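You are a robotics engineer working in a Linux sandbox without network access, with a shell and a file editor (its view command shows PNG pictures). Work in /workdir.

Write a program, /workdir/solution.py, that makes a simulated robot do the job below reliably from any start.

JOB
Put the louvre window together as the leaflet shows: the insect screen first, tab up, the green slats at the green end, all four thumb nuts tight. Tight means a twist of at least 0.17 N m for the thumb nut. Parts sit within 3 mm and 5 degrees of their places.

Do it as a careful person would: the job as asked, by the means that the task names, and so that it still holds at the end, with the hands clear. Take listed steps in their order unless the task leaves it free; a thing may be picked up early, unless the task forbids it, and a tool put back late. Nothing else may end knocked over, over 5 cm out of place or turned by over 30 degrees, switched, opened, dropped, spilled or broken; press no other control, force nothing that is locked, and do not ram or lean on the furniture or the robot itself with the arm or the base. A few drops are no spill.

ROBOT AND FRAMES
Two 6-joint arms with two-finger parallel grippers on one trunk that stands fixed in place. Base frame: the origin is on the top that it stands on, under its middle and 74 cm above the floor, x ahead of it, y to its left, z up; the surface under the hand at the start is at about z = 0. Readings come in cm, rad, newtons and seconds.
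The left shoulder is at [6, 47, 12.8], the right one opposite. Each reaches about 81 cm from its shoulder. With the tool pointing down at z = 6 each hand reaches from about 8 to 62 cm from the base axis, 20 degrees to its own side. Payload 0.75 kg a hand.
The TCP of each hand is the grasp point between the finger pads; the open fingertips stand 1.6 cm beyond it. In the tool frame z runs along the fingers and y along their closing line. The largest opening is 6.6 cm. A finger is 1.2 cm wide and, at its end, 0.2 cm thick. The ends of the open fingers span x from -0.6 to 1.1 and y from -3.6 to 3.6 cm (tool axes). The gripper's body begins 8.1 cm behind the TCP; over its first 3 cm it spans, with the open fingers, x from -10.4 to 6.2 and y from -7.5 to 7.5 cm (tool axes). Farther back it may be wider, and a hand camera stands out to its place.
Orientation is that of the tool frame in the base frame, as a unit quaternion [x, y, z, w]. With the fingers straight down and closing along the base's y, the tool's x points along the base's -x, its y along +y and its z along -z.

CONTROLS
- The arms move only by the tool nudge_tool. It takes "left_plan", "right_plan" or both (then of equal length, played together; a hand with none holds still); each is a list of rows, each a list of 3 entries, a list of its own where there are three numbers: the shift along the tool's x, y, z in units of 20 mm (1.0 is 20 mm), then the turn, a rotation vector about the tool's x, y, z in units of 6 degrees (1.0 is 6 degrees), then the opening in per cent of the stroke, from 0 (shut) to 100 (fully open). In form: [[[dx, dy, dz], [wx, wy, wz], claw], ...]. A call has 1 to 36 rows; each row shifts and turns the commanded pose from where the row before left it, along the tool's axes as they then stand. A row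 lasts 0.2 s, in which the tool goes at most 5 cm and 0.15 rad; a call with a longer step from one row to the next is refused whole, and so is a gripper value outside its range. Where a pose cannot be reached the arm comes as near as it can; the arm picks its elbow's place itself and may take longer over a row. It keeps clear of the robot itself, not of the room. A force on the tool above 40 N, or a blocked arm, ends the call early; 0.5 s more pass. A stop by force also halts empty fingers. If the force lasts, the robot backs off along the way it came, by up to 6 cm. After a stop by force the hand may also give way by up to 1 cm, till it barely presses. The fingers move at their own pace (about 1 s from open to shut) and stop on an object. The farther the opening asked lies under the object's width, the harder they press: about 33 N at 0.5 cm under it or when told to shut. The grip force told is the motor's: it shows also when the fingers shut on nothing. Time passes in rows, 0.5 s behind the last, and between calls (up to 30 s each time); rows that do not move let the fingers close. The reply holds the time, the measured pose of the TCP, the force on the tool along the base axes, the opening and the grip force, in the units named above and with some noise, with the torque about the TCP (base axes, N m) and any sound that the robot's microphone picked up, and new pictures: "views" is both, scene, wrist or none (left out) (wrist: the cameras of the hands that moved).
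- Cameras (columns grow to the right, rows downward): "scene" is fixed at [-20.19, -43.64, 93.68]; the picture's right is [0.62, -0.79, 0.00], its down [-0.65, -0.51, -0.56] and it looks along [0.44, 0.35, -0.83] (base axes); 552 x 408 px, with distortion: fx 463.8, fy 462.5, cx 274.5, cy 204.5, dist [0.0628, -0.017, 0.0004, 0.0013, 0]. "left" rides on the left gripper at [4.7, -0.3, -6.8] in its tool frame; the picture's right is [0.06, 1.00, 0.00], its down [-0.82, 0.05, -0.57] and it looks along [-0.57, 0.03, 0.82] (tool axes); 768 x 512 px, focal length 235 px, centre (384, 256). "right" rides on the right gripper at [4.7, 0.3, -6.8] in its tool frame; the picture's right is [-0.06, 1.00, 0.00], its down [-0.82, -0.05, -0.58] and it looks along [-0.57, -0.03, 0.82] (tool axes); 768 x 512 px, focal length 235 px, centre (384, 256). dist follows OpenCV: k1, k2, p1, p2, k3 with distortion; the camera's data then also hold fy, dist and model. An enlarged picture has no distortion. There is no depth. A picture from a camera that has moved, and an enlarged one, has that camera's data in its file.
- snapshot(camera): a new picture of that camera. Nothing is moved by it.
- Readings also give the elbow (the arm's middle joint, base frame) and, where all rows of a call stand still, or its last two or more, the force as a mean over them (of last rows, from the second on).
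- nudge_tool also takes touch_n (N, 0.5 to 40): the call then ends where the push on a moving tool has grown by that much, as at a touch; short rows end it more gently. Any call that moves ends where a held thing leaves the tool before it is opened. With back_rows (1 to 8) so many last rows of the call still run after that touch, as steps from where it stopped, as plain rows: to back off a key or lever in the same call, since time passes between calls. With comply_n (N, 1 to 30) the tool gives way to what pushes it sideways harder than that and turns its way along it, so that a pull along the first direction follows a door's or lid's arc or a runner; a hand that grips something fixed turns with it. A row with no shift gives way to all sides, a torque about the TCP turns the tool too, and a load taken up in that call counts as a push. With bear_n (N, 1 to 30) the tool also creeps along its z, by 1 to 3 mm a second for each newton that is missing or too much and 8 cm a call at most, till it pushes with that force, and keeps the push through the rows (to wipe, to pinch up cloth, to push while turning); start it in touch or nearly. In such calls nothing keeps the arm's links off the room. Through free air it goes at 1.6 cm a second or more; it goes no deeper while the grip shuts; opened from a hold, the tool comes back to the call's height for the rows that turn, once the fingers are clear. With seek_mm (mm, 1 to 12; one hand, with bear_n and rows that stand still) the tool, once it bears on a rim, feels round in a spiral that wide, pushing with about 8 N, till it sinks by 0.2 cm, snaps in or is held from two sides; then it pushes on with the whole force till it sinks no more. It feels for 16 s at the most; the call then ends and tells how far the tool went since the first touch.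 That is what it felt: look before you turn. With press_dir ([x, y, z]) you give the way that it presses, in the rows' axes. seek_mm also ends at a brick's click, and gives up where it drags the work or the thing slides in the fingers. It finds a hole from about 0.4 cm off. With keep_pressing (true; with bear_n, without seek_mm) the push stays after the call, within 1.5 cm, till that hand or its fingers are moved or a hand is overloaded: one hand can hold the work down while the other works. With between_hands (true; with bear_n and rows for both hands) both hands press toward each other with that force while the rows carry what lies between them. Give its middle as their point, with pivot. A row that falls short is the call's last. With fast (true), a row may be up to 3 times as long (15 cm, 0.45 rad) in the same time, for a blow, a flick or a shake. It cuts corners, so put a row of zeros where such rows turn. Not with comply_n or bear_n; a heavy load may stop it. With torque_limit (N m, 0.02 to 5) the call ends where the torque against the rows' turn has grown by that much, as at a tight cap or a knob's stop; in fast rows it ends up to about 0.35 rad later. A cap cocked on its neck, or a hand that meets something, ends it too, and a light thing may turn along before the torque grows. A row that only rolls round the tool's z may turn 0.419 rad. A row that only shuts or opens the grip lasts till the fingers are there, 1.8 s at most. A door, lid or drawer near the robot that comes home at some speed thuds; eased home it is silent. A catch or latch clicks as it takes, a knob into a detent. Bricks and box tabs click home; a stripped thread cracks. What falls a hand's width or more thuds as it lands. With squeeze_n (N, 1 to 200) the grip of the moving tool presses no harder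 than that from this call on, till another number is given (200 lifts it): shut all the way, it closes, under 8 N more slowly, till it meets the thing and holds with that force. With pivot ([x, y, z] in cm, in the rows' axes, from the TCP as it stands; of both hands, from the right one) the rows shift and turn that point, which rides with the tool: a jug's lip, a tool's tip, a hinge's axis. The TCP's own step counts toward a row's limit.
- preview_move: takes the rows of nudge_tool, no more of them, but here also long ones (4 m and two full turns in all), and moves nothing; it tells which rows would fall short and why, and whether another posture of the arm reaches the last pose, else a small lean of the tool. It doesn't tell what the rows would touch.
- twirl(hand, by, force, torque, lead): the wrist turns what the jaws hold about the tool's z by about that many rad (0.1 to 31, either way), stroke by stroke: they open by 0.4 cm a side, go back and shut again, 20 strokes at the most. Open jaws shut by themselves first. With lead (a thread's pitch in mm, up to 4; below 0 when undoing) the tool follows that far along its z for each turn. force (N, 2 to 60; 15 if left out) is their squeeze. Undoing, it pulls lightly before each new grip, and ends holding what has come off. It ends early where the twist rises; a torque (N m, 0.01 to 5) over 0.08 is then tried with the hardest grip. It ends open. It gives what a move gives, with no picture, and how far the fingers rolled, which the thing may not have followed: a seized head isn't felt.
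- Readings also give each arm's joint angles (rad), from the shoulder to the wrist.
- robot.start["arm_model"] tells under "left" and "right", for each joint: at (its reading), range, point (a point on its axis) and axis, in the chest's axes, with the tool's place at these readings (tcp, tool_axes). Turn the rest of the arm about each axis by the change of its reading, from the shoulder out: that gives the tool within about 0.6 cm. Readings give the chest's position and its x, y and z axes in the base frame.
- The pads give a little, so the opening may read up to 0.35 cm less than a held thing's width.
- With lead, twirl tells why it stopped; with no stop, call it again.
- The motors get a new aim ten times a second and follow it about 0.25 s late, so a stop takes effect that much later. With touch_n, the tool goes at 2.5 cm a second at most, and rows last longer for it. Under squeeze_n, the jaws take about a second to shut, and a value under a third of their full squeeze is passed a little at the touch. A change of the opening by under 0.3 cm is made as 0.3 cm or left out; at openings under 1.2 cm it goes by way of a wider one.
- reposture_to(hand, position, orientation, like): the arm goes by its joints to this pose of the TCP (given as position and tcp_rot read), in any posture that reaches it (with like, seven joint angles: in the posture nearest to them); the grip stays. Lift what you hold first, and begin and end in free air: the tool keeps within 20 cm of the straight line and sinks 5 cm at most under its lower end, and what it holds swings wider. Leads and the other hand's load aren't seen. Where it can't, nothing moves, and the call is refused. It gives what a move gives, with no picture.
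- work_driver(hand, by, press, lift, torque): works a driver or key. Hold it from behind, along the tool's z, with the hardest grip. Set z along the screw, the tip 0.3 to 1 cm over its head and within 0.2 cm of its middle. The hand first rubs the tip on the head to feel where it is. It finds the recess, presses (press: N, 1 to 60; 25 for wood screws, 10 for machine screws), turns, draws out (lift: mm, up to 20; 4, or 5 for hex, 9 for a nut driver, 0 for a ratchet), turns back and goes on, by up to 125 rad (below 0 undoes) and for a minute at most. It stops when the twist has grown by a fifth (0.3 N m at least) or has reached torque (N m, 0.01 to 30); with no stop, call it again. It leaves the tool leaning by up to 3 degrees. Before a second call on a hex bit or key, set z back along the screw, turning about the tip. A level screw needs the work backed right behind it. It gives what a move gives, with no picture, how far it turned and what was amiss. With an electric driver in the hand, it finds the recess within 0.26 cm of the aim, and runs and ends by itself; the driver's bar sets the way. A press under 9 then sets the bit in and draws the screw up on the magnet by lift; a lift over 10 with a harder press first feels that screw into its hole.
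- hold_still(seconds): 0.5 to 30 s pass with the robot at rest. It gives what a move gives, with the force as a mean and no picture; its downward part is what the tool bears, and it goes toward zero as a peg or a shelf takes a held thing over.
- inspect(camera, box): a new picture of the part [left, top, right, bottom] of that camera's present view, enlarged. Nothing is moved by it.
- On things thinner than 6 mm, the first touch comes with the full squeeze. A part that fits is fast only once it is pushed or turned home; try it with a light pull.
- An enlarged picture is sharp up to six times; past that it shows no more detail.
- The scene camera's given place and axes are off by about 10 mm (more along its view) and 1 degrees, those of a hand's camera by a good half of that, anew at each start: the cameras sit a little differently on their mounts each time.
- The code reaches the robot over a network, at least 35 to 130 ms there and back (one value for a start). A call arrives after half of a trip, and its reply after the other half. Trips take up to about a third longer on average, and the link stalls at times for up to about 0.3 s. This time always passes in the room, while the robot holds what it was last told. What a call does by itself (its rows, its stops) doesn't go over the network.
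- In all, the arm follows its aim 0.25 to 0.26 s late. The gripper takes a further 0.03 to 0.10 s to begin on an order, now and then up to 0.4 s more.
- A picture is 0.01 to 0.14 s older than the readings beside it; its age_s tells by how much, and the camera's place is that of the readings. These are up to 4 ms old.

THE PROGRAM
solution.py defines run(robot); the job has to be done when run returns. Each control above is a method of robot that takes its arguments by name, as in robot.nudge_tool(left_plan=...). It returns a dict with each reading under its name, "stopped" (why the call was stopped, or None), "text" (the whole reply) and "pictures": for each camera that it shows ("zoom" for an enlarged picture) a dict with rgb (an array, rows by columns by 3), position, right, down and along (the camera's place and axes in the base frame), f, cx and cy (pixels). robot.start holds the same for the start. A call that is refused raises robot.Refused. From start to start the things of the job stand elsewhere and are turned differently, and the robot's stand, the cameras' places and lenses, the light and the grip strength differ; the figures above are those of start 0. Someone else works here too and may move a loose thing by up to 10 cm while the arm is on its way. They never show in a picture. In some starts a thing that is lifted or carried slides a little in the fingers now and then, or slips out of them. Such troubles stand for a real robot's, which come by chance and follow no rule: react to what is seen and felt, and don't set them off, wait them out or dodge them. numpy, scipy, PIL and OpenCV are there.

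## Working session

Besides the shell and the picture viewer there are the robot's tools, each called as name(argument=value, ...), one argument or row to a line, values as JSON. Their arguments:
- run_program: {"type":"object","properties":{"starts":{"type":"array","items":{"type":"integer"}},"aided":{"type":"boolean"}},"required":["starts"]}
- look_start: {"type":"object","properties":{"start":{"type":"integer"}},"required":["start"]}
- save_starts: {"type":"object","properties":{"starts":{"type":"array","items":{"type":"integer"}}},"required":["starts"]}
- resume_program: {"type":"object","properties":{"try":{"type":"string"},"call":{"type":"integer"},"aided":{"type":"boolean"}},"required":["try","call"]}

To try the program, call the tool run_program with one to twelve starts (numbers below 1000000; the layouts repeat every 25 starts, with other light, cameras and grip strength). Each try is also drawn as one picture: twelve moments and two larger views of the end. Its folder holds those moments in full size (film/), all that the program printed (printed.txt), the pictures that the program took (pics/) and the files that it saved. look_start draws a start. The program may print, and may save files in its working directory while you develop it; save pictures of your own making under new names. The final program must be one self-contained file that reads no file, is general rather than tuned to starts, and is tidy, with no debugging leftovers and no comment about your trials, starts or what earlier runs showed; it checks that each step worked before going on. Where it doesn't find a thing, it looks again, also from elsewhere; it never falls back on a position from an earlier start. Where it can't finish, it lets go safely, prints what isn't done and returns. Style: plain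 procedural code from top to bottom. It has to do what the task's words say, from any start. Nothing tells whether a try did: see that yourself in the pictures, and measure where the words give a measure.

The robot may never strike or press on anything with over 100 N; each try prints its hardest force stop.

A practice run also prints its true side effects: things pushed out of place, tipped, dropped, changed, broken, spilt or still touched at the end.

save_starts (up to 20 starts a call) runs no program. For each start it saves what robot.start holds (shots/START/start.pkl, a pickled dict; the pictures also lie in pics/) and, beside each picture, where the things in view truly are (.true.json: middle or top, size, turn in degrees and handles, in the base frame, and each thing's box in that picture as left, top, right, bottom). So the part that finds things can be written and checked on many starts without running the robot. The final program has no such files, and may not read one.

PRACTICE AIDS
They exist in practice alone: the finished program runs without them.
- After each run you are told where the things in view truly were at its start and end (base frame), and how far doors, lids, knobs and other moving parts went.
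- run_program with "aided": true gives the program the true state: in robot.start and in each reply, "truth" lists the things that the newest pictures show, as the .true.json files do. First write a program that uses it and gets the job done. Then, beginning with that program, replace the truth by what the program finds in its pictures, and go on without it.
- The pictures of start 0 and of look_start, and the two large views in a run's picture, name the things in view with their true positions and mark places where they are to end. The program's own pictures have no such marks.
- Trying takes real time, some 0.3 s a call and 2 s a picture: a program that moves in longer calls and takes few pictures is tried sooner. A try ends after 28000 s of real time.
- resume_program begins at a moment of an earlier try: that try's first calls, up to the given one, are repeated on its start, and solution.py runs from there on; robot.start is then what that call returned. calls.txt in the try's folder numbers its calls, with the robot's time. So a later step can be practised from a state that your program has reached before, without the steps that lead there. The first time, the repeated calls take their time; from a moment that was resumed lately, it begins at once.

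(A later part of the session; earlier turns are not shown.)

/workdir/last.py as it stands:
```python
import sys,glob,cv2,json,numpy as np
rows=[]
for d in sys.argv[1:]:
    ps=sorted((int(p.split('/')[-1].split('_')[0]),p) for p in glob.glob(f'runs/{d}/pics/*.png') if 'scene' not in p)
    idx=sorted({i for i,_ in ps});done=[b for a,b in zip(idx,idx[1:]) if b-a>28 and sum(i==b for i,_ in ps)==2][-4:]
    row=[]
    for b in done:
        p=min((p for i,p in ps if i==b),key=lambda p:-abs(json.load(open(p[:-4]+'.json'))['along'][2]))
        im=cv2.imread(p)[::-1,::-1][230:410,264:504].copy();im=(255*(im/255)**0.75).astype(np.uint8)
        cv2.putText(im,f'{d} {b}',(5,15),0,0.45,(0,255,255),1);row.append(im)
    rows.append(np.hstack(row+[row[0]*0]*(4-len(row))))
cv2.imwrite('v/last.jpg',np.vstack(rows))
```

run_program(
  starts=[315,301,303,304,308,310,313,317,320,321,322,324],
)

```text
start 315: the program ran to its end; ended at 1503 s after 725 calls; force stops 0; side effects: none; picture: runs/072_start315/film.png
truly, at the start (base frame, cm): louvre frame middle [32.4, -13.3, 4.4], turned -89.0 degrees; insect screen middle [35.4, -34.2, 1.0], turned -88.0 degrees; white slat middle [22.2, 11.1, 3.3], turned -87.0 degrees; white slat middle [30.6, 11.5, 3.3], turned -87.0 degrees; white slat middle [34.8, 11.8, 3.3], turned -87.0 degrees; white slat middle [43.2, 12.2, 3.3], turned -87.0 degrees; green slat middle [26.4, 11.3, 3.3], turned -87.0 degrees; green slat middle [39.0, 12.0, 3.3], turned -87.0 degrees; cover strip middle [31.3, -47.3, 1.6], turned -89.0 degrees; cover strip middle [31.4, -53.5, 1.6], turned -89.0 degrees; thumb nut middle [12.2, 28.2, 0.8], turned 116.0 degrees; thumb nut middle [21.8, 29.6, 0.8], turned -43.0 degrees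; thumb nut middle [31.7, 27.7, 0.8], turned -63.0 degrees; thumb nut middle [57.0, 28.8, 0.8], turned -72.0 degrees; slat board middle [32.7, 11.7, 0.9], turned -87.0 degrees; leaflet middle [63.3, -26.2, 13.3], turned -97.0 degrees
truly, at the end (base frame, cm): louvre frame middle [25.2, -14.0, 4.4], turned 177.0 degrees; insect screen middle [25.4, -14.2, 1.5], turned 177.0 degrees; white slat middle [25.2, -15.9, 4.8], turned -3.0 degrees; white slat middle [25.3, -12.0, 4.8], turned -3.0 degrees; white slat middle [25.6, -8.1, 4.8], turned -3.0 degrees; white slat middle [25.7, -4.2, 4.8], turned -3.0 degrees; green slat middle [24.8, -23.7, 4.8], turned -3.0 degrees; green slat middle [24.9, -19.8, 4.8], turned -3.0 degrees; cover strip middle [34.7, -14.5, 7.6], turned -3.0 degrees; cover strip middle [15.8, -13.4, 7.6], turned -3.0 degrees; thumb nut middle [16.3, -3.5, 8.8], turned 68.0 degrees; thumb nut middle [15.2, -23.5, 8.8], turned -113.0 degrees; thumb nut middle [35.3, -4.6, 8.8], turned -146.0 degrees; thumb nut middle [34.2, -24.5, 8.8], turned -172.0 degrees; corroded impeller middle [26.0, 38.0, 1.2], turned -70.0 degrees; pump cover middle [24.0, 57.0, 16.6], turned -90.0 degrees
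A thumb nut is tight, at 0.40 N m.
A thumb nut is tight, at 0.31 N m.
A thumb nut is tight, at 0.37 N m.
A thumb nut is tight, at 0.40 N m.
The louvre window is together.

start 301: the program ran to its end; ended at 1769 s after 863 calls; force stops 0; side effects: none; picture: runs/072_start301/film.png
truly, at the start (base frame, cm): louvre frame middle [33.7, -9.2, 4.4], turned -89.0 degrees; insect screen middle [34.5, -31.8, 1.0], turned -81.0 degrees; white slat middle [23.2, 14.4, 3.3], turned -86.0 degrees; white slat middle [31.6, 15.1, 3.3], turned -86.0 degrees; white slat middle [35.8, 15.4, 3.3], turned -86.0 degrees; white slat middle [44.2, 16.0, 3.3], turned -86.0 degrees; green slat middle [27.4, 14.8, 3.3], turned -86.0 degrees; green slat middle [40.0, 15.7, 3.3], turned -86.0 degrees; cover strip middle [31.5, -46.7, 1.6], turned -93.0 degrees; cover strip middle [31.1, -52.9, 1.6], turned -93.0 degrees; thumb nut middle [13.2, 24.4, 0.8], turned 21.0 degrees; thumb nut middle [19.7, 30.6, 0.8], turned -66.0 degrees; thumb nut middle [35.1, 35.7, 0.8], turned -108.0 degrees; thumb nut middle [35.1, 30.8, 0.8], turned -73.0 degrees; slat board middle [33.7, 15.2, 0.9], turned -86.0 degrees; leaflet middle [65.6, -19.4, 13.3], turned -105.0 degrees
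truly, at the end (base frame, cm): louvre frame middle [24.3, -12.0, 4.4], turned 179.0 degrees; insect screen middle [24.4, -12.0, 1.5], turned 180.0 degrees; white slat middle [24.2, -13.9, 4.8], turned -1.0 degrees; white slat middle [24.2, -10.0, 4.8], turned -1.0 degrees; white slat middle [24.3, -6.1, 4.8], turned -1.0 degrees; white slat middle [24.3, -2.2, 4.8], turned -1.0 degrees; green slat middle [24.2, -21.7, 4.8], turned -1.0 degrees; green slat middle [24.2, -17.8, 4.8], turned -1.0 degrees; cover strip middle [33.7, -12.2, 7.6], turned 0.0 degrees; cover strip middle [14.8, -11.9, 7.6], turned 0.0 degrees; thumb nut middle [14.9, -2.0, 8.8], turned -21.0 degrees; thumb nut middle [33.7, -22.1, 8.8], turned -126.0 degrees; thumb nut middle [14.7, -22.0, 8.8], turned 159.0 degrees; thumb nut middle [33.9, -2.1, 8.8], turned -132.0 degrees; cover nut middle [27.7, 57.3, 16.7], turned -90.0 degrees; corroded impeller middle [26.0, 43.0, 1.2], turned -70.0 degrees
A thumb nut is tight, at 0.41 N m.
A thumb nut is tight, at 0.37 N m.
A thumb nut is tight, at 0.32 N m.
A thumb nut is tight, at 0.30 N m.
The louvre window is together.

start 303: the program ran to its end; ended at 1420 s after 668 calls; force stops 0; side effects: none; picture: runs/072_start303/film.png
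truly, at the start (base frame, cm): louvre frame middle [30.5, -7.6, 4.4], turned -82.0 degrees; insect screen middle [36.0, -31.2, 1.0], turned -96.0 degrees; white slat middle [16.2, 17.2, 3.3], turned -91.0 degrees; white slat middle [24.6, 17.1, 3.3], turned -91.0 degrees; white slat middle [28.8, 17.0, 3.3], turned -91.0 degrees; white slat middle [37.2, 16.9, 3.3], turned -91.0 degrees; green slat middle [20.4, 17.1, 3.3], turned -91.0 degrees; green slat middle [33.0, 17.0, 3.3], turned -91.0 degrees; cover strip middle [32.4, -45.8, 1.6], turned -97.0 degrees; cover strip middle [31.6, -51.9, 1.6], turned -97.0 degrees; thumb nut middle [7.9, 23.5, 0.8], turned 39.0 degrees; thumb nut middle [31.7, 35.0, 0.8], turned -99.0 degrees; thumb nut middle [32.0, 29.8, 0.8], turned -82.0 degrees; thumb nut middle [38.5, 34.0, 0.8], turned -167.0 degrees; slat board middle [26.7, 17.1, 0.9], turned -91.0 degrees; leaflet middle [64.0, -17.1, 13.3], turned -93.0 degrees
truly, at the end (base frame, cm): louvre frame middle [25.2, -9.0, 4.4], turned 178.0 degrees; insect screen middle [25.3, -9.2, 1.5], turned 178.0 degrees; white slat middle [25.1, -10.9, 4.8], turned -2.0 degrees; white slat middle [25.3, -7.0, 4.8], turned -2.0 degrees; white slat middle [25.4, -3.1, 4.8], turned -2.0 degrees; white slat middle [25.5, 0.8, 4.8], turned -2.0 degrees; green slat middle [24.8, -18.7, 4.8], turned -2.0 degrees; green slat middle [24.9, -14.8, 4.8], turned -2.0 degrees; cover strip middle [34.6, -9.3, 7.6], turned -2.0 degrees; cover strip middle [15.8, -8.5, 7.6], turned -2.0 degrees; thumb nut middle [16.1, 1.3, 8.8], turned 14.0 degrees; thumb nut middle [15.3, -18.6, 8.8], turned 167.0 degrees; thumb nut middle [35.1, 0.6, 8.8], turned -130.0 degrees; corroded impeller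 middle [26.0, 43.0, 1.2], turned -70.0 degrees; strip rest middle [32.0, -48.8, 0.6], turned -97.0 degrees; pump cover middle [24.0, 62.0, 16.6], turned -90.0 degrees
A thumb nut is tight, at 0.37 N m.
A thumb nut is tight, at 0.40 N m.
A thumb nut is tight, at 0.34 N m.
A thumb nut is tight, at 0.31 N m.
The louvre window is together.

start 304: the program ran to its end; ended at 1454 s after 690 calls; force stops 0; side effects: none; picture: runs/072_start304/film.png
truly, at the start (base frame, cm): louvre frame middle [31.8, -4.4, 4.4], turned -90.0 degrees; insect screen middle [35.0, -25.2, 1.0], turned -90.0 degrees; white slat middle [20.4, 20.0, 3.3], turned -85.0 degrees; white slat middle [28.7, 20.7, 3.3], turned -85.0 degrees; white slat middle [32.9, 21.1, 3.3], turned -85.0 degrees; white slat middle [41.3, 21.9, 3.3], turned -85.0 degrees; green slat middle [24.6, 20.3, 3.3], turned -85.0 degrees; green slat middle [37.1, 21.5, 3.3], turned -85.0 degrees; cover strip middle [35.5, -41.0, 1.6], turned -106.0 degrees; cover strip middle [33.8, -47.0, 1.6], turned -106.0 degrees; thumb nut middle [11.2, 29.4, 0.8], turned -10.0 degrees; thumb nut middle [18.6, 38.1, 0.8], turned 109.0 degrees; thumb nut middle [34.0, 37.1, 0.8], turned -100.0 degrees; thumb nut middle [42.9, 41.0, 0.8], turned 62.0 degrees; slat board middle [30.8, 20.9, 0.9], turned -85.0 degrees; leaflet middle [61.6, -11.3, 13.3], turned -98.0 degrees
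truly, at the end (base frame, cm): louvre frame middle [24.9, -5.0, 4.4], turned -174.0 degrees; insect screen middle [25.1, -5.1, 1.5], turned -174.0 degrees; white slat middle [25.2, -6.9, 4.8], turned 6.0 degrees; white slat middle [24.8, -3.0, 4.8], turned 6.0 degrees; white slat middle [24.3, 0.9, 4.8], turned 6.0 degrees; white slat middle [23.9, 4.7, 4.8], turned 6.0 degrees; green slat middle [25.9, -14.7, 4.8], turned 6.0 degrees; green slat middle [25.5, -10.8, 4.8], turned 6.0 degrees; cover strip middle [15.5, -5.9, 7.6], turned 6.0 degrees; cover strip middle [34.4, -3.9, 7.6], turned 6.0 degrees; thumb nut middle [14.4, 3.9, 8.8], turned -34.0 degrees; thumb nut middle [35.4, -14.0, 8.8], turned 92.0 degrees; thumb nut middle [33.3, 5.9, 8.8], turned 179.0 degrees; thumb nut middle [16.5, -15.9, 8.8], turned -24.0 degrees; corroded impeller middle [26.0, 48.0, 1.2], turned -70.0 degrees; strip rest middle [34.7, -44.0, 0.6], turned -106.0 degrees
A thumb nut is tight, at 0.30 N m.
A thumb nut is tight, at 0.30 N m.
A thumb nut is tight, at 0.35 N m.
A thumb nut is tight, at 0.33 N m.
The louvre window is together.

start 308: the program ran to its end; ended at 1370 s after 668 calls; force stops 0; side effects: none; picture: runs/072_start308/film.png
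truly, at the start (base frame, cm): louvre frame middle [36.0, -3.7, 4.4], turned -92.0 degrees; insect screen middle [35.5, -24.9, 1.0], turned -91.0 degrees; white slat middle [16.7, 22.2, 3.3], turned -97.0 degrees; white slat middle [25.0, 21.1, 3.3], turned -97.0 degrees; white slat middle [29.2, 20.6, 3.3], turned -97.0 degrees; white slat middle [37.5, 19.6, 3.3], turned -97.0 degrees; green slat middle [20.8, 21.6, 3.3], turned -97.0 degrees; green slat middle [33.3, 20.1, 3.3], turned -97.0 degrees; cover strip middle [35.0, -38.8, 1.6], turned -93.0 degrees; cover strip middle [34.7, -45.0, 1.6], turned -93.0 degrees; thumb nut middle [6.6, 22.7, 0.8], turned -9.0 degrees; thumb nut middle [19.8, 35.6, 0.8], turned -54.0 degrees; thumb nut middle [44.7, 27.6, 0.8], turned -111.0 degrees; thumb nut middle [50.2, 34.3, 0.8], turned 85.0 degrees; slat board middle [27.1, 20.9, 0.9], turned -97.0 degrees; leaflet middle [67.1, -12.3, 13.3], turned -105.0 degrees
truly, at the end (base frame, cm): louvre frame middle [24.1, -5.7, 4.4], turned -178.0 degrees; insect screen middle [24.3, -5.7, 1.5], turned -178.0 degrees; white slat middle [24.3, -7.6, 4.8], turned 2.0 degrees; white slat middle [24.0, -3.7, 4.8], turned 2.0 degrees; white slat middle [24.0, 0.2, 4.8], turned 2.0 degrees; white slat middle [23.8, 4.1, 4.8], turned 2.0 degrees; green slat middle [24.4, -15.4, 4.8], turned 2.0 degrees; green slat middle [24.2, -11.5, 4.8], turned 2.0 degrees; cover strip middle [14.7, -5.9, 7.6], turned 2.0 degrees; cover strip middle [33.7, -5.3, 7.6], turned 2.0 degrees; thumb nut middle [14.4, 4.1, 8.8], turned -30.0 degrees; thumb nut middle [33.4, 4.6, 8.8], turned -95.0 degrees; thumb nut middle [14.9, -15.9, 8.8], turned 170.0 degrees; thumb nut middle [33.9,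 -15.4, 8.8], turned -1.0 degrees; corroded impeller middle [26.0, 48.0, 1.2], turned -70.0 degrees; strip rest middle [34.8, -41.9, 0.6], turned -93.0 degrees
A thumb nut is tight, at 0.34 N m.
A thumb nut is tight, at 0.31 N m.
A thumb nut is tight, at 0.31 N m.
A thumb nut is tight, at 0.32 N m.
The louvre window is together.

start 310: the program ran to its end; ended at 1473 s after 728 calls; force stops 0; side effects: none; picture: runs/072_start310/film.png
truly, at the start (base frame, cm): louvre frame middle [31.0, -7.7, 4.4], turned -85.0 degrees; insect screen middle [35.7, -30.5, 1.0], turned -85.0 degrees; white slat middle [21.2, 16.1, 3.3], turned -90.0 degrees; white slat middle [29.6, 16.1, 3.3], turned -90.0 degrees; white slat middle [33.8, 16.1, 3.3], turned -90.0 degrees; white slat middle [42.2, 16.1, 3.3], turned -90.0 degrees; green slat middle [25.4, 16.1, 3.3], turned -90.0 degrees; green slat middle [38.0, 16.1, 3.3], turned -90.0 degrees; cover strip middle [32.6, -46.5, 1.6], turned -88.0 degrees; cover strip middle [32.8, -52.7, 1.6], turned -88.0 degrees; thumb nut middle [5.2, 13.9, 0.8], turned 167.0 degrees; thumb nut middle [30.3, 35.4, 0.8], turned -99.0 degrees; thumb nut middle [24.5, 32.5, 0.8], turned -52.0 degrees; thumb nut middle [52.1, 18.8, 0.8], turned -121.0 degrees; slat board middle [31.7, 16.1, 0.9], turned -90.0 degrees; leaflet middle [64.9, -20.9, 13.3], turned -96.0 degrees
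truly, at the end (base frame, cm): louvre frame middle [24.7, -10.4, 4.4], turned 178.0 degrees; insect screen middle [24.8, -10.5, 1.5], turned 178.0 degrees; white slat middle [24.5, -12.3, 4.8], turned -2.0 degrees; white slat middle [24.6, -8.4, 4.8], turned -2.0 degrees; white slat middle [24.8, -4.5, 4.8], turned -2.0 degrees; white slat middle [24.9, -0.6, 4.8], turned -2.0 degrees; green slat middle [24.2, -20.1, 4.8], turned -2.0 degrees; green slat middle [24.4, -16.2, 4.8], turned -2.0 degrees; cover strip middle [34.2, -10.7, 7.6], turned -2.0 degrees; cover strip middle [15.3, -9.9, 7.6], turned -2.0 degrees; thumb nut middle [15.6, 0.0, 8.8], turned 142.0 degrees; thumb nut middle [34.5, -0.8, 8.8], turned 172.0 degrees; thumb nut middle [14.8, -20.0, 8.8], turned -133.0 degrees; thumb nut middle [33.8, -20.8, 8.8], turned 156.0 degrees; cover nut middle [27.7, 57.3, 16.7], turned -90.0 degrees; corroded impeller middle [26.0, 43.0, 1.2], turned -70.0 degrees
A thumb nut is tight, at 0.33 N m.
A thumb nut is tight, at 0.39 N m.
A thumb nut is tight, at 0.31 N m.
A thumb nut is tight, at 0.32 N m.
The louvre window is together.

start 313: the program ran to its end; ended at 1489 s after 705 calls; force stops 0; side effects: none; picture: runs/072_start313/film.png
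truly, at the start (base frame, cm): louvre frame middle [27.4, -7.3, 4.4], turned 102.0 degrees; insect screen middle [35.0, -30.2, 1.0], turned -90.0 degrees; white slat middle [21.4, 19.8, 3.3], turned -94.0 degrees; white slat middle [29.8, 19.3, 3.3], turned -94.0 degrees; white slat middle [34.0, 19.0, 3.3], turned -94.0 degrees; white slat middle [42.4, 18.5, 3.3], turned -94.0 degrees; green slat middle [25.6, 19.6, 3.3], turned -94.0 degrees; green slat middle [38.2, 18.8, 3.3], turned -94.0 degrees; cover strip middle [34.4, -42.3, 1.6], turned -93.0 degrees; cover strip middle [34.1, -48.5, 1.6], turned -93.0 degrees; thumb nut middle [1.5, 21.7, 0.8], turned -9.0 degrees; thumb nut middle [28.6, 33.9, 0.8], turned -55.0 degrees; thumb nut middle [35.3, 34.7, 0.8], turned 136.0 degrees; thumb nut middle [43.3, 38.7, 0.8], turned -33.0 degrees; slat board middle [31.9, 19.2, 0.9], turned -94.0 degrees; leaflet middle [62.8, -25.1, 13.3], turned -98.0 degrees
truly, at the end (base frame, cm): louvre frame middle [25.7, -6.6, 4.4], turned 174.0 degrees; insect screen middle [25.6, -6.4, 1.5], turned -6.0 degrees; white slat middle [25.4, -8.5, 4.8], turned -6.0 degrees; white slat middle [25.8, -4.6, 4.8], turned -6.0 degrees; white slat middle [26.2, -0.7, 4.8], turned -6.0 degrees; white slat middle [26.7, 3.2, 4.8], turned -6.0 degrees; green slat middle [24.7, -16.2, 4.8], turned -6.0 degrees; green slat middle [25.1, -12.3, 4.8], turned -6.0 degrees; cover strip middle [35.2, -7.6, 7.6], turned -6.0 degrees; cover strip middle [16.3, -5.7, 7.6], turned -6.0 degrees; thumb nut middle [17.3, 4.3, 8.8], turned -24.0 degrees; thumb nut middle [15.3, -15.6, 8.8], turned -131.0 degrees; thumb nut middle [36.2, 2.4, 8.8], turned 51.0 degrees; thumb nut middle [34.2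, -17.5, 8.8], turned -146.0 degrees; cover nut middle [27.7, 57.3, 16.7], turned -90.0 degrees; corroded impeller middle [26.0, 43.0, 1.2], turned -70.0 degrees
A thumb nut is tight, at 0.35 N m.
A thumb nut is tight, at 0.40 N m.
A thumb nut is tight, at 0.38 N m.
A thumb nut is tight, at 0.33 N m.
The louvre window is together.

start 317: the program ran to its end; ended at 1461 s after 734 calls; force stops 0; side effects: none; picture: runs/072_start317/film.png
truly, at the start (base frame, cm): louvre frame middle [37.8, -3.5, 4.4], turned -90.0 degrees; insect screen middle [34.5, -26.5, 1.0], turned -84.0 degrees; white slat middle [15.4, 19.9, 3.3], turned -88.0 degrees; white slat middle [23.7, 20.3, 3.3], turned -88.0 degrees; white slat middle [27.9, 20.5, 3.3], turned -88.0 degrees; white slat middle [36.3, 20.8, 3.3], turned -88.0 degrees; green slat middle [19.6, 20.1, 3.3], turned -88.0 degrees; green slat middle [32.1, 20.6, 3.3], turned -88.0 degrees; cover strip middle [29.9, -41.3, 1.6], turned -85.0 degrees; cover strip middle [30.4, -47.5, 1.6], turned -85.0 degrees; thumb nut middle [33.4, 40.8, 0.8], turned -74.0 degrees; thumb nut middle [22.9, 37.6, 0.8], turned -100.0 degrees; thumb nut middle [46.0, 30.5, 0.8], turned -74.0 degrees; thumb nut middle [43.7, 23.5, 0.8], turned -82.0 degrees; slat board middle [25.8, 20.4, 0.9], turned -88.0 degrees; leaflet middle [64.5, -13.4, 13.3], turned -85.0 degrees
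truly, at the end (base frame, cm): louvre frame middle [25.0, -6.1, 4.4], turned -178.0 degrees; insect screen middle [25.1, -6.2, 1.5], turned -178.0 degrees; white slat middle [25.0, -8.0, 4.8], turned 2.0 degrees; white slat middle [24.9, -4.1, 4.8], turned 2.0 degrees; white slat middle [24.8, -0.2, 4.8], turned 2.0 degrees; white slat middle [24.6, 3.7, 4.8], turned 2.0 degrees; green slat middle [25.3, -15.8, 4.8], turned 2.0 degrees; green slat middle [25.3, -11.9, 4.8], turned 2.0 degrees; cover strip middle [34.5, -5.7, 7.6], turned 3.0 degrees; cover strip middle [15.6, -6.4, 7.6], turned 2.0 degrees; thumb nut middle [15.9, -16.5, 8.8], turned -168.0 degrees; thumb nut middle [34.1, 4.3, 8.8], turned -179.0 degrees; thumb nut middle [34.9, -15.7, 8.8], turned -156.0 degrees; thumb nut middle [15.1, 3.5, 8.8], turned -158.0 degrees; strip rest middle [30.2, -44.4, 0.6], turned -85.0 degrees; corroded impeller middle [26.0, 48.0, 1.2], turned -70.0 degrees
A thumb nut is tight, at 0.29 N m.
A thumb nut is tight, at 0.31 N m.
A thumb nut is tight, at 0.34 N m.
A thumb nut is tight, at 0.31 N m.
The louvre window is together.

start 320: the program ran to its end; ended at 1397 s after 667 calls; force stops 0; side effects: none; picture: runs/072_start320/film.png
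truly, at the start (base frame, cm): louvre frame middle [33.9, -1.9, 4.4], turned -89.0 degrees; insect screen middle [35.9, -25.0, 1.0], turned 97.0 degrees; white slat middle [23.7, 20.8, 3.3], turned -91.0 degrees; white slat middle [32.1, 20.7, 3.3], turned -91.0 degrees; white slat middle [36.3, 20.7, 3.3], turned -91.0 degrees; white slat middle [44.7, 20.6, 3.3], turned -91.0 degrees; green slat middle [27.9, 20.8, 3.3], turned -91.0 degrees; green slat middle [40.5, 20.7, 3.3], turned -91.0 degrees; cover strip middle [45.0, -39.8, 1.6], turned -94.0 degrees; cover strip middle [44.6, -46.0, 1.6], turned -94.0 degrees; thumb nut middle [15.0, 34.0, 0.8], turned 4.0 degrees; thumb nut middle [27.5, 38.2, 0.8], turned -109.0 degrees; thumb nut middle [36.6, 37.9, 0.8], turned -103.0 degrees; thumb nut middle [42.7, 36.3, 0.8], turned -126.0 degrees; slat board middle [34.2, 20.7, 0.9], turned -91.0 degrees; corroded impeller middle [26.0, 48.0, 1.2], turned -70.0 degrees
truly, at the end (base frame, cm): louvre frame middle [25.5, -5.2, 4.4], turned -175.0 degrees; insect screen middle [25.7, -5.3, 1.5], turned 5.0 degrees; white slat middle [25.8, -7.1, 4.8], turned 5.0 degrees; white slat middle [25.4, -3.3, 4.8], turned 5.0 degrees; white slat middle [25.2, 0.6, 4.8], turned 5.0 degrees; white slat middle [24.7, 4.5, 4.8], turned 5.0 degrees; green slat middle [26.2, -14.9, 4.8], turned 5.0 degrees; green slat middle [26.0, -11.0, 4.8], turned 5.0 degrees; cover strip middle [34.9, -4.4, 7.6], turned 5.0 degrees; cover strip middle [16.1, -5.9, 7.6], turned 5.0 degrees; thumb nut middle [15.3, 3.9, 8.8], turned -42.0 degrees; thumb nut middle [35.8, -14.4, 8.8], turned 168.0 degrees; thumb nut middle [34.2, 5.5, 8.8], turned -178.0 degrees; thumb nut middle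 [16.9, -16.0, 8.8], turned 148.0 degrees; corroded impeller middle [26.0, 48.0, 1.2], turned -70.0 degrees; slat board middle [33.9, 20.8, 0.9], turned -90.0 degrees
A thumb nut is tight, at 0.30 N m.
A thumb nut is tight, at 0.37 N m.
A thumb nut is tight, at 0.42 N m.
A thumb nut is tight, at 0.31 N m.
The louvre window is together.

start 321: the program ran to its end; ended at 1536 s after 752 calls; force stops 0; side effects: none; picture: runs/072_start321/film.png
truly, at the start (base frame, cm): louvre frame middle [32.3, -8.5, 4.4], turned -87.0 degrees; insect screen middle [34.8, -30.4, 1.0], turned -93.0 degrees; white slat middle [19.9, 15.7, 3.3], turned -89.0 degrees; white slat middle [28.3, 15.8, 3.3], turned -89.0 degrees; white slat middle [32.5, 15.9, 3.3], turned -89.0 degrees; white slat middle [40.9, 15.9, 3.3], turned -89.0 degrees; green slat middle [24.1, 15.8, 3.3], turned -89.0 degrees; green slat middle [36.7, 15.9, 3.3], turned -89.0 degrees; cover strip middle [33.1, -44.6, 1.6], turned -97.0 degrees; cover strip middle [32.4, -50.7, 1.6], turned -97.0 degrees; thumb nut middle [15.5, 37.7, 0.8], turned 156.0 degrees; thumb nut middle [24.3, 29.6, 0.8], turned -28.0 degrees; thumb nut middle [34.6, 33.8, 0.8], turned -65.0 degrees; slat board middle [30.4, 15.8, 0.9], turned -89.0 degrees; leaflet middle [64.0, -22.3, 13.3], turned -78.0 degrees; corroded impeller middle [26.0, 43.0, 1.2], turned -70.0 degrees
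truly, at the end (base frame, cm): louvre frame middle [25.2, -10.6, 4.4], turned -178.0 degrees; insect screen middle [25.3, -10.7, 1.5], turned -178.0 degrees; white slat middle [25.3, -12.5, 4.8], turned 2.0 degrees; white slat middle [25.2, -8.6, 4.8], turned 2.0 degrees; white slat middle [25.0, -4.7, 4.8], turned 2.0 degrees; white slat middle [24.9, -0.8, 4.8], turned 2.0 degrees; green slat middle [25.5, -20.3, 4.8], turned 2.0 degrees; green slat middle [25.4, -16.4, 4.8], turned 2.0 degrees; cover strip middle [34.7, -10.1, 7.6], turned 2.0 degrees; cover strip middle [15.8, -10.9, 7.6], turned 2.0 degrees; thumb nut middle [15.3, -0.9, 8.8], turned 142.0 degrees; thumb nut middle [16.1, -20.9, 8.8], turned -84.0 degrees; thumb nut middle [34.3, -0.3, 8.8], turned -152.0 degrees; thumb nut middle [35.0, -20.2, 8.8], turned -167.0 degrees; cover nut middle [27.7, 57.3, 16.7], turned -90.0 degrees; corroded impeller middle [26.0, 43.0, 1.2], turned -70.0 degrees
A thumb nut is tight, at 0.34 N m.
A thumb nut is tight, at 0.34 N m.
A thumb nut is tight, at 0.33 N m.
A thumb nut is tight, at 0.34 N m.
The louvre window is together.

start 322: the program ran to its end; ended at 1380 s after 674 calls; force stops 0; side effects: none; picture: runs/072_start322/film.png
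truly, at the start (base frame, cm): louvre frame middle [31.7, -3.4, 4.4], turned 89.0 degrees; insect screen middle [34.4, -28.5, 1.0], turned -91.0 degrees; white slat middle [13.5, 20.7, 3.3], turned -87.0 degrees; white slat middle [21.9, 21.1, 3.3], turned -87.0 degrees; white slat middle [26.1, 21.3, 3.3], turned -87.0 degrees; white slat middle [34.5, 21.7, 3.3], turned -87.0 degrees; green slat middle [17.7, 20.9, 3.3], turned -87.0 degrees; green slat middle [30.3, 21.5, 3.3], turned -87.0 degrees; cover strip middle [38.6, -42.2, 1.6], turned -97.0 degrees; cover strip middle [37.9, -48.4, 1.6], turned -97.0 degrees; thumb nut middle [22.9, 39.3, 0.8], turned -10.0 degrees; thumb nut middle [32.3, 40.9, 0.8], turned -96.0 degrees; thumb nut middle [27.6, 39.3, 0.8], turned -113.0 degrees; thumb nut middle [54.1, 36.4, 0.8], turned -131.0 degrees; slat board middle [24.0, 21.2, 0.9], turned -87.0 degrees; leaflet middle [64.8, -11.4, 13.3], turned -95.0 degrees
truly, at the end (base frame, cm): louvre frame middle [24.6, -4.8, 4.4], turned 179.0 degrees; insect screen middle [24.5, -4.7, 1.5], turned -1.0 degrees; white slat middle [24.5, -6.8, 4.8], turned -1.0 degrees; white slat middle [24.6, -2.9, 4.8], turned -1.0 degrees; white slat middle [24.8, 1.0, 4.8], turned -1.0 degrees; white slat middle [24.8, 4.9, 4.8], turned -1.0 degrees; green slat middle [24.4, -14.6, 4.8], turned -1.0 degrees; green slat middle [24.4, -10.7, 4.8], turned -1.0 degrees; cover strip middle [34.1, -4.9, 7.6], turned -1.0 degrees; cover strip middle [15.1, -4.6, 7.6], turned -1.0 degrees; thumb nut middle [14.9, -14.7, 8.8], turned -98.0 degrees; thumb nut middle [33.9, -15.0, 8.8], turned 168.0 degrees; thumb nut middle [15.3, 5.3, 8.8], turned 128.0 degrees; corroded impeller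 middle [26.0, 48.0, 1.2], turned -70.0 degrees; slat board middle [24.0, 21.2, 0.9], turned -87.0 degrees; cover nut middle [27.7, 62.3, 16.7], turned -90.0 degrees
A thumb nut is tight, at 0.34 N m.
A thumb nut is tight, at 0.33 N m.
A thumb nut is tight, at 0.32 N m.
A thumb nut is tight, at 0.35 N m.
The louvre window is together.

start 324: the program ran to its end; ended at 1520 s after 723 calls; force stops 0; side effects: none; picture: runs/072_start324/film.png
truly, at the start (base frame, cm): louvre frame middle [30.1, -7.9, 4.4], turned -90.0 degrees; insect screen middle [31.7, -32.3, 1.0], turned -86.0 degrees; white slat middle [21.6, 15.1, 3.3], turned -87.0 degrees; white slat middle [30.0, 15.5, 3.3], turned -87.0 degrees; white slat middle [34.2, 15.8, 3.3], turned -87.0 degrees; white slat middle [42.6, 16.2, 3.3], turned -87.0 degrees; green slat middle [25.8, 15.3, 3.3], turned -87.0 degrees; green slat middle [38.4, 16.0, 3.3], turned -87.0 degrees; cover strip middle [36.8, -45.9, 1.6], turned -93.0 degrees; cover strip middle [36.4, -52.1, 1.6], turned -93.0 degrees; thumb nut middle [16.1, 30.3, 0.8], turned -78.0 degrees; thumb nut middle [20.9, 34.1, 0.8], turned -85.0 degrees; thumb nut middle [40.2, 32.8, 0.8], turned -102.0 degrees; thumb nut middle [49.8, 39.0, 0.8], turned -168.0 degrees; slat board middle [32.1, 15.7, 0.9], turned -87.0 degrees; leaflet middle [67.4, -16.7, 13.3], turned -94.0 degrees
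truly, at the end (base frame, cm): louvre frame middle [24.8, -11.6, 4.4], turned 179.0 degrees; insect screen middle [24.9, -11.7, 1.5], turned 179.0 degrees; white slat middle [24.8, -13.5, 4.8], turned -1.0 degrees; white slat middle [24.8, -9.6, 4.8], turned -1.0 degrees; white slat middle [24.9, -5.7, 4.8], turned -1.0 degrees; white slat middle [24.8, -1.8, 4.8], turned -1.0 degrees; green slat middle [24.6, -21.3, 4.8], turned -1.0 degrees; green slat middle [24.8, -17.4, 4.8], turned -1.0 degrees; cover strip middle [34.3, -11.6, 7.6], turned -1.0 degrees; cover strip middle [15.3, -11.4, 7.6], turned -1.0 degrees; thumb nut middle [34.1, -21.7, 8.8], turned -127.0 degrees; thumb nut middle [15.1, -21.4, 8.8], turned -160.0 degrees; thumb nut middle [34.4, -1.7, 8.8], turned 167.0 degrees; thumb nut middle [15.4, -1.4, 8.8], turned 86.0 degrees; corroded impeller middle [26.0, 43.0, 1.2], turned -70.0 degrees; cover nut middle [19.6, 62.0, 16.7], turned -90.0 degrees
A thumb nut is tight, at 0.34 N m.
A thumb nut is tight, at 0.34 N m.
A thumb nut is tight, at 0.30 N m.
A thumb nut is tight, at 0.30 N m.
The louvre window is together.
```

```bash
cd /workdir && cmp solution.py final_v2.py && echo same && ls runs | grep 072 && python3 last.py 072_start303 072_start322; for d in runs/072_start*; do echo "$d $(wc -l < $d/calls.txt) left_tool=$(grep -c 'left the tool' $d/calls.txt)"; done; head -c 1500 runs/072_start301/calls.txt; ls runs/072_start301
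```

```text
same
072_start301
072_start303
072_start304
072_start308
072_start310
072_start313
072_start315
072_start317
072_start320
072_start321
072_start322
072_start324
runs/072_start301 863 left_tool=0
runs/072_start303 668 left_tool=0
runs/072_start304 690 left_tool=0
runs/072_start308 668 left_tool=0
runs/072_start310 728 left_tool=0
runs/072_start313 705 left_tool=0
runs/072_start315 725 left_tool=0
runs/072_start317 734 left_tool=0
runs/072_start320 667 left_tool=0
runs/072_start321 752 left_tool=0
runs/072_start322 674 left_tool=0
runs/072_start324 723 left_tool=0
1 1.4 s reposture_to
2 2.2 s reposture_to
3 5.6 s nudge_tool
4 6.4 s reposture_to
5 8.6 s nudge_tool
6 9.4 s reposture_to
7 10.2 s nudge_tool
8 16.5 s nudge_tool
9 17.3 s reposture_to
10 18.1 s nudge_tool
11 21.9 s nudge_tool
12 22.7 s reposture_to
13 23.5 s nudge_tool
14 28.8 s nudge_tool
15 29.6 s reposture_to
16 30.4 s nudge_tool
17 37.5 s nudge_tool
18 38.3 s reposture_to
19 39.1 s nudge_tool
20 46.5 s nudge_tool
21 47.3 s reposture_to
22 48.1 s nudge_tool
23 55.5 s nudge_tool
24 56.3 s reposture_to
25 61.8 s nudge_tool
26 62.6 s reposture_to
27 63.4 s nudge_tool
28 68.8 s nudge_tool
29 69.7 s reposture_to
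30 70.5 s nudge_tool
31 74.5 s nudge_tool
32 75.3 s reposture_to
33 76.1 s nudge_tool
34 80.9 s nudge_tool
35 81.7 s reposture_to
36 82.5 s nudge_tool
37 89.2 s nudge_tool
38 90.0 s reposture_to
39 90.8 s nudge_tool
40 98.2 s nudge_tool
41 99.0 s reposture_to
42 99.8 s nudge_tool
43 106.2 s nudge_tool
44 107.0 s reposture_to
45 107.8 s nudge_tool
46 111.2 s nudge_tool
47 112.0 s reposture_to
48 116.6 s nudge_tool
49 117.4 s reposture_to
50 118.2 s nudge_tool
51 121.5 s nudge_tool
52 122.3 s reposture_to
53 123.1 s nudge_tool
54 126.2 s nudge_tool
55 128.8 s nudge_tool
56 129.6 s nudge_tool
57 130.4 s nudge_tool
58 131.8 s nudge_tool
59 133.6 s nudge_tool
60 136.1 s nudge_tool
61 137.1 s nudge_tool
62 138.2 s nudge_tool
63 140.4 s nudge_tool
64 145.3 s nudge_tool
65 146.1 s reposture_to
66 149.4 s nudge_tool
67 150.3 s reposture_to
68 151.1 s nudge_tool
69 155.2 s nudge_calls.txt
film
film.png
pics
printed.txt
solution.py
```

```bash
cd /workdir && wc solution.py && for d in runs/072_start*; do echo "== $d"; cat $d/printed.txt | cut -c1-200 | head -30; done
```

```text
 1788 12082 89998 solution.py
== runs/072_start301
A thumb nut is tight, at 0.41 N m.
A thumb nut is tight, at 0.37 N m.
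A thumb nut is tight, at 0.32 N m.
A thumb nut is tight, at 0.30 N m.
The louvre window is together.
== runs/072_start303
A thumb nut is tight, at 0.37 N m.
A thumb nut is tight, at 0.40 N m.
A thumb nut is tight, at 0.34 N m.
A thumb nut is tight, at 0.31 N m.
The louvre window is together.
== runs/072_start304
A thumb nut is tight, at 0.30 N m.
A thumb nut is tight, at 0.30 N m.
A thumb nut is tight, at 0.35 N m.
A thumb nut is tight, at 0.33 N m.
The louvre window is together.
== runs/072_start308
A thumb nut is tight, at 0.34 N m.
A thumb nut is tight, at 0.31 N m.
A thumb nut is tight, at 0.31 N m.
A thumb nut is tight, at 0.32 N m.
The louvre window is together.
== runs/072_start310
A thumb nut is tight, at 0.33 N m.
A thumb nut is tight, at 0.39 N m.
A thumb nut is tight, at 0.31 N m.
A thumb nut is tight, at 0.32 N m.
The louvre window is together.
== runs/072_start313
A thumb nut is tight, at 0.35 N m.
A thumb nut is tight, at 0.40 N m.
A thumb nut is tight, at 0.38 N m.
A thumb nut is tight, at 0.33 N m.
The louvre window is together.
== runs/072_start315
A thumb nut is tight, at 0.40 N m.
A thumb nut is tight, at 0.31 N m.
A thumb nut is tight, at 0.37 N m.
A thumb nut is tight, at 0.40 N m.
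The louvre window is together.
== runs/072_start317
A thumb nut is tight, at 0.29 N m.
A thumb nut is tight, at 0.31 N m.
A thumb nut is tight, at 0.34 N m.
A thumb nut is tight, at 0.31 N m.
The louvre window is together.
== runs/072_start320
A thumb nut is tight, at 0.30 N m.
A thumb nut is tight, at 0.37 N m.
A thumb nut is tight, at 0.42 N m.
A thumb nut is tight, at 0.31 N m.
The louvre window is together.
== runs/072_start321
A thumb nut is tight, at 0.34 N m.
A thumb nut is tight, at 0.34 N m.
A thumb nut is tight, at 0.33 N m.
A thumb nut is tight, at 0.34 N m.
The louvre window is together.
== runs/072_start322
A thumb nut is tight, at 0.34 N m.
A thumb nut is tight, at 0.33 N m.
A thumb nut is tight, at 0.32 N m.
A thumb nut is tight, at 0.35 N m.
The louvre window is together.
== runs/072_start324
A thumb nut is tight, at 0.34 N m.
A thumb nut is tight, at 0.34 N m.
A thumb nut is tight, at 0.30 N m.
A thumb nut is tight, at 0.30 N m.
The louvre window is together.
```

View /workdir/v/last.jpg

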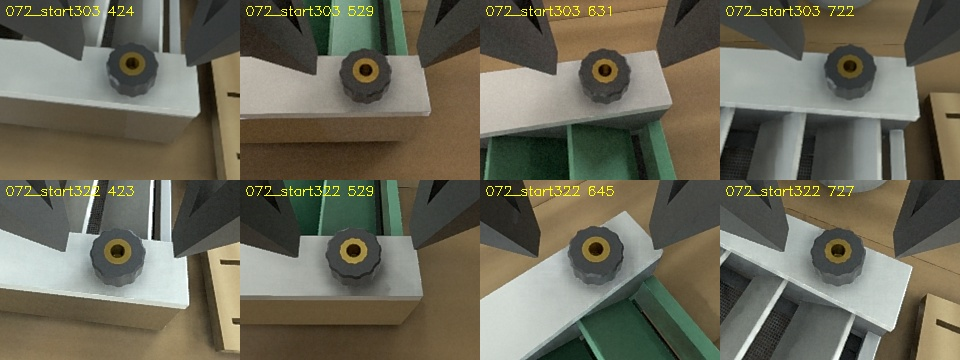

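```bash
cd /workdir && cat last.py; ls runs/072_start303/pics | tail -5; ls runs/072_start303/film; grep -n "^def " solution.py
```

```text
import sys,glob,cv2,json,numpy as np
rows=[]
for d in sys.argv[1:]:
    ps=sorted((int(p.split('/')[-1].split('_')[0]),p) for p in glob.glob(f'runs/{d}/pics/*.png') if 'scene' not in p)
    idx=sorted({i for i,_ in ps});done=[b for a,b in zip(idx,idx[1:]) if b-a>28 and sum(i==b for i,_ in ps)==2][-4:]
    row=[]
    for b in done:
        p=min((p for i,p in ps if i==b),key=lambda p:-abs(json.load(open(p[:-4]+'.json'))['along'][2]))
        im=cv2.imread(p)[::-1,::-1][230:410,264:504].copy();im=(255*(im/255)**0.75).astype(np.uint8)
        cv2.putText(im,f'{d} {b}',(5,15),0,0.45,(0,255,255),1);row.append(im)
    rows.append(np.hstack(row+[row[0]*0]*(4-len(row))))
cv2.imwrite('v/last.jpg',np.vstack(rows))
664_right.png
722_left.json
722_left.png
722_right.json
722_right.png
00_0s.png
01_48s.png
02_110s.png
03_156s.png
04_217s.png
05_313s.png
06_492s.png
07_684s.png
08_850s.png
09_992s.png
10_1226s.png
11_1420s.png
18:def turn(vector):
22:def rotvec(R):
26:def pose(position=(0, 0, 0), R=np.eye(3)):
32:def flat(x, y, yaw, z=0.0):
36:def inv(T):
40:def apply(T, points):
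44:def shifted(T, by):
48:def yaw_of(T):
52:def wrap(angle):
56:def unit(v):
60:def gap(A, B):
65:def between(A, B, share):
96:def line(a, b, faces, inside, mix, outline=False, step=0.5):
105:def prism(corners, low, high, mix, step=0.5):
117:def oblong(half_x, half_y, x=0.0, y=0.0):
121:def circle(radius, count, x=0.0, y=0.0):
125:def painted(corners, z, mix, sign=1, step=0.5):
132:def shape(edges, boxes):
137:def placed(form, T):
145:def frame_shape():
182:def screen_shape():
191:def slat_shape(mix):
196:def rack_shape(slats):
212:def slot(number):
217:def strip_shape():
225:def nut_shape(upside_down):
231:def wheel_shape():
251:def finger_shape(width):
263:def project(view, points):
270:def finger_pieces(tool, width):
275:def cover(view, pieces, margin):
287:def tint(view, points):
296:def solids(things):
302:def inside(point, things):
308:def first_hit(eye, rays, things):
321:def visible_edges(view, thing, things):
342:def step_size(change):
347:def edge_candidates(view, pixels, normals, mixes, reach):
367:def freedom(movers, about, shift, tilt):
374:def linearise(views, sought, things, freedoms, reach):
395:def climb(rates, offsets, strengths, guesses, done, widths):
409:def fit(views, sought, freedoms, others=(), reach=12):
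441:def step_across(slopes, angle, mix, signed=True):
450:def search(view, thing, radius, yaws, count):
492:def strange_edges(view, others, mix):
512:def search_fallen(views, thing, others, centre, count):
558:def new_arm(robot, name):
573:def forward(arm, q):
585:def twist(A, B):
590:def solve(arm, T, q):
602:def true_pose(arm, q, errors=None):
608:def joints_for(arm, T, near=None):
616:def take_reading(arm, reply):
626:def lag(arm, q, way):
634:def rows_to(arm, T):
645:def still_rows(arm, count):
649:def note_reply(arm, reply):
666:def send(arm, rows, **options):
675:def follow(arm, path, free=True, rest=0, **options):
698:def straight(A, B, step=2.0):
706:def move(arm, *goals, step=2.0, free=True):
711:def idle_aim(arm):
716:def relax(arm):
722:def resync(arm):
736:def upright(x, y, z, yaw, lean=0.0):
741:def bearing(arm, point):
745:def in_reach(arm, T):
758:def travel(arm, goal, height=15.0):
779:def clear_of_foot(arm, point, *ends):
786:def posture(arm, T):
793:def roll(arm, to, step=0.4, **options):
803:def set_grip(arm, width, **options):
811:def picture_view(picture, boost):
820:def sharpness(view):
829:def look(*arms):
844:def find_mount(arm, views):
856:def viewpoint(target, yaw, dip, distance):
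863:def level_freedom(things, shift, spin):
867:def merit(result):
872:def best_fit(view, thing, guesses, others=(), play=(0.15, 0.3 * DEG), reach=12):
885:def frame_in_view(view, frame, known, play):
896:def fit_errors(arms, sightings, frame):
918:def park(arm):
924:def calibrate(arms, frame):
955:def wake(robot):
975:def build_in(frame, part):
986:def sightings(view, thing, others, radius):
1005:def spot(view, thing, others, radius):
1014:def watch(arm, target, yaw, dip, distance):
1020:def find(arm, thing, yaw, others=()):
1031:def right_way_up(T, height):
1036:def fit_freely(views, thing, guess, others):
1049:def locate(arm, thing, others, guesses=()):
1068:def stray(A, B, points):
1073:def settle(arm, goal, onward, points, tolerance, tries):
1088:def shut_on(arm, thickness, squeeze=200):
1094:def take(arm, thing, grasp, opening, thickness, others=(), radius=4, by_edges=False):
1120:def back_off(arm, distance):
1124:def hold(arm, part, grip):
1128:def lift(arm, part, grip):
1134:def set_down(arm, T, opening):
1142:def put_back(arm):
1152:def hand_over(giver, taker, grasp, thickness):
1166:def relate(frame, part, arm, watcher):
1190:def tool_for(arm, frame, place):
1195:def bring(arm, frame, place):
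1202:def enter(arm, frame, watcher, flush, across, corners, aside=(0.3, -0.35, -0.25), bias=(0, 0, 0), guided=False):
1229:def let_go(arm, opening):
1235:def in_place(frame, part, place, corners):
1245:def leave(arm, frame, watcher, corners, opening):
1264:def facing(T, yaw):
1269:def fit_screen(left, right, frame, screen, again):
1291:def survey_rack(left, frame):
1309:def groove(k, out=0.0):
1314:def slat_grasp():
1318:def slide_frame(arm, frame, grip, *stages):
1328:def turn_frame(left, right, frame, rack, again):
1342:def close_up_frame(left, right, frame, rack, again):
1351:def locate_slat(left, frame, rack, slat):
1361:def take_leaning_slat(left, slat, neighbour):
1381:def take_lying_slat(left, rack, lying, others):
1399:def change_grip(left, right, slat):
1411:def recover_slat(left, rack, slat, lying, standing, others):
1424:def watch_groove(right, frame, k):
1428:def finish_slat(left, right, frame, slat, k, corners):
1438:def fit_slat(left, right, frame, rack, k, again):
1463:def fit_strip(left, right, frame, strip, side, again):
1485:def by_distance(arms, point):
1489:def overlook(arms, centre, dip, distance):
1497:def nuts_in_sight(view, centre, others, ways):
1513:def find_nuts(arms, frame, rack, places):
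1529:def nut_grasp(yaw, lean=0.0, height=0.95):
1533:def nut_approach(arm, frame, rack, nuts):
1554:def turn_nut_over(arm, nut, stand):
1567:def fetch_nut(arms, frame, rack, nut, stud):
1591:def nut_place(arm, stud, z):
1597:def pass_nut(left, right, frame, nut):
1614:def watch_nut(watcher, frame, nut):
1619:def start_nut(arm, frame, watcher, stud):
1638:def regrip_nut(arm, base, angle):
1649:def resume_nut(arm, frame, watcher, nut, stud):
1663:def tighten(arm, frame, base):
1688:def fit_nut(left, right, frame, rack, nut, stud, again):
1714:def stand_clear(arms):
1724:def persist(step, left, right, frame, *things):
1739:def give_up(arms):
1749:def run(robot):
```

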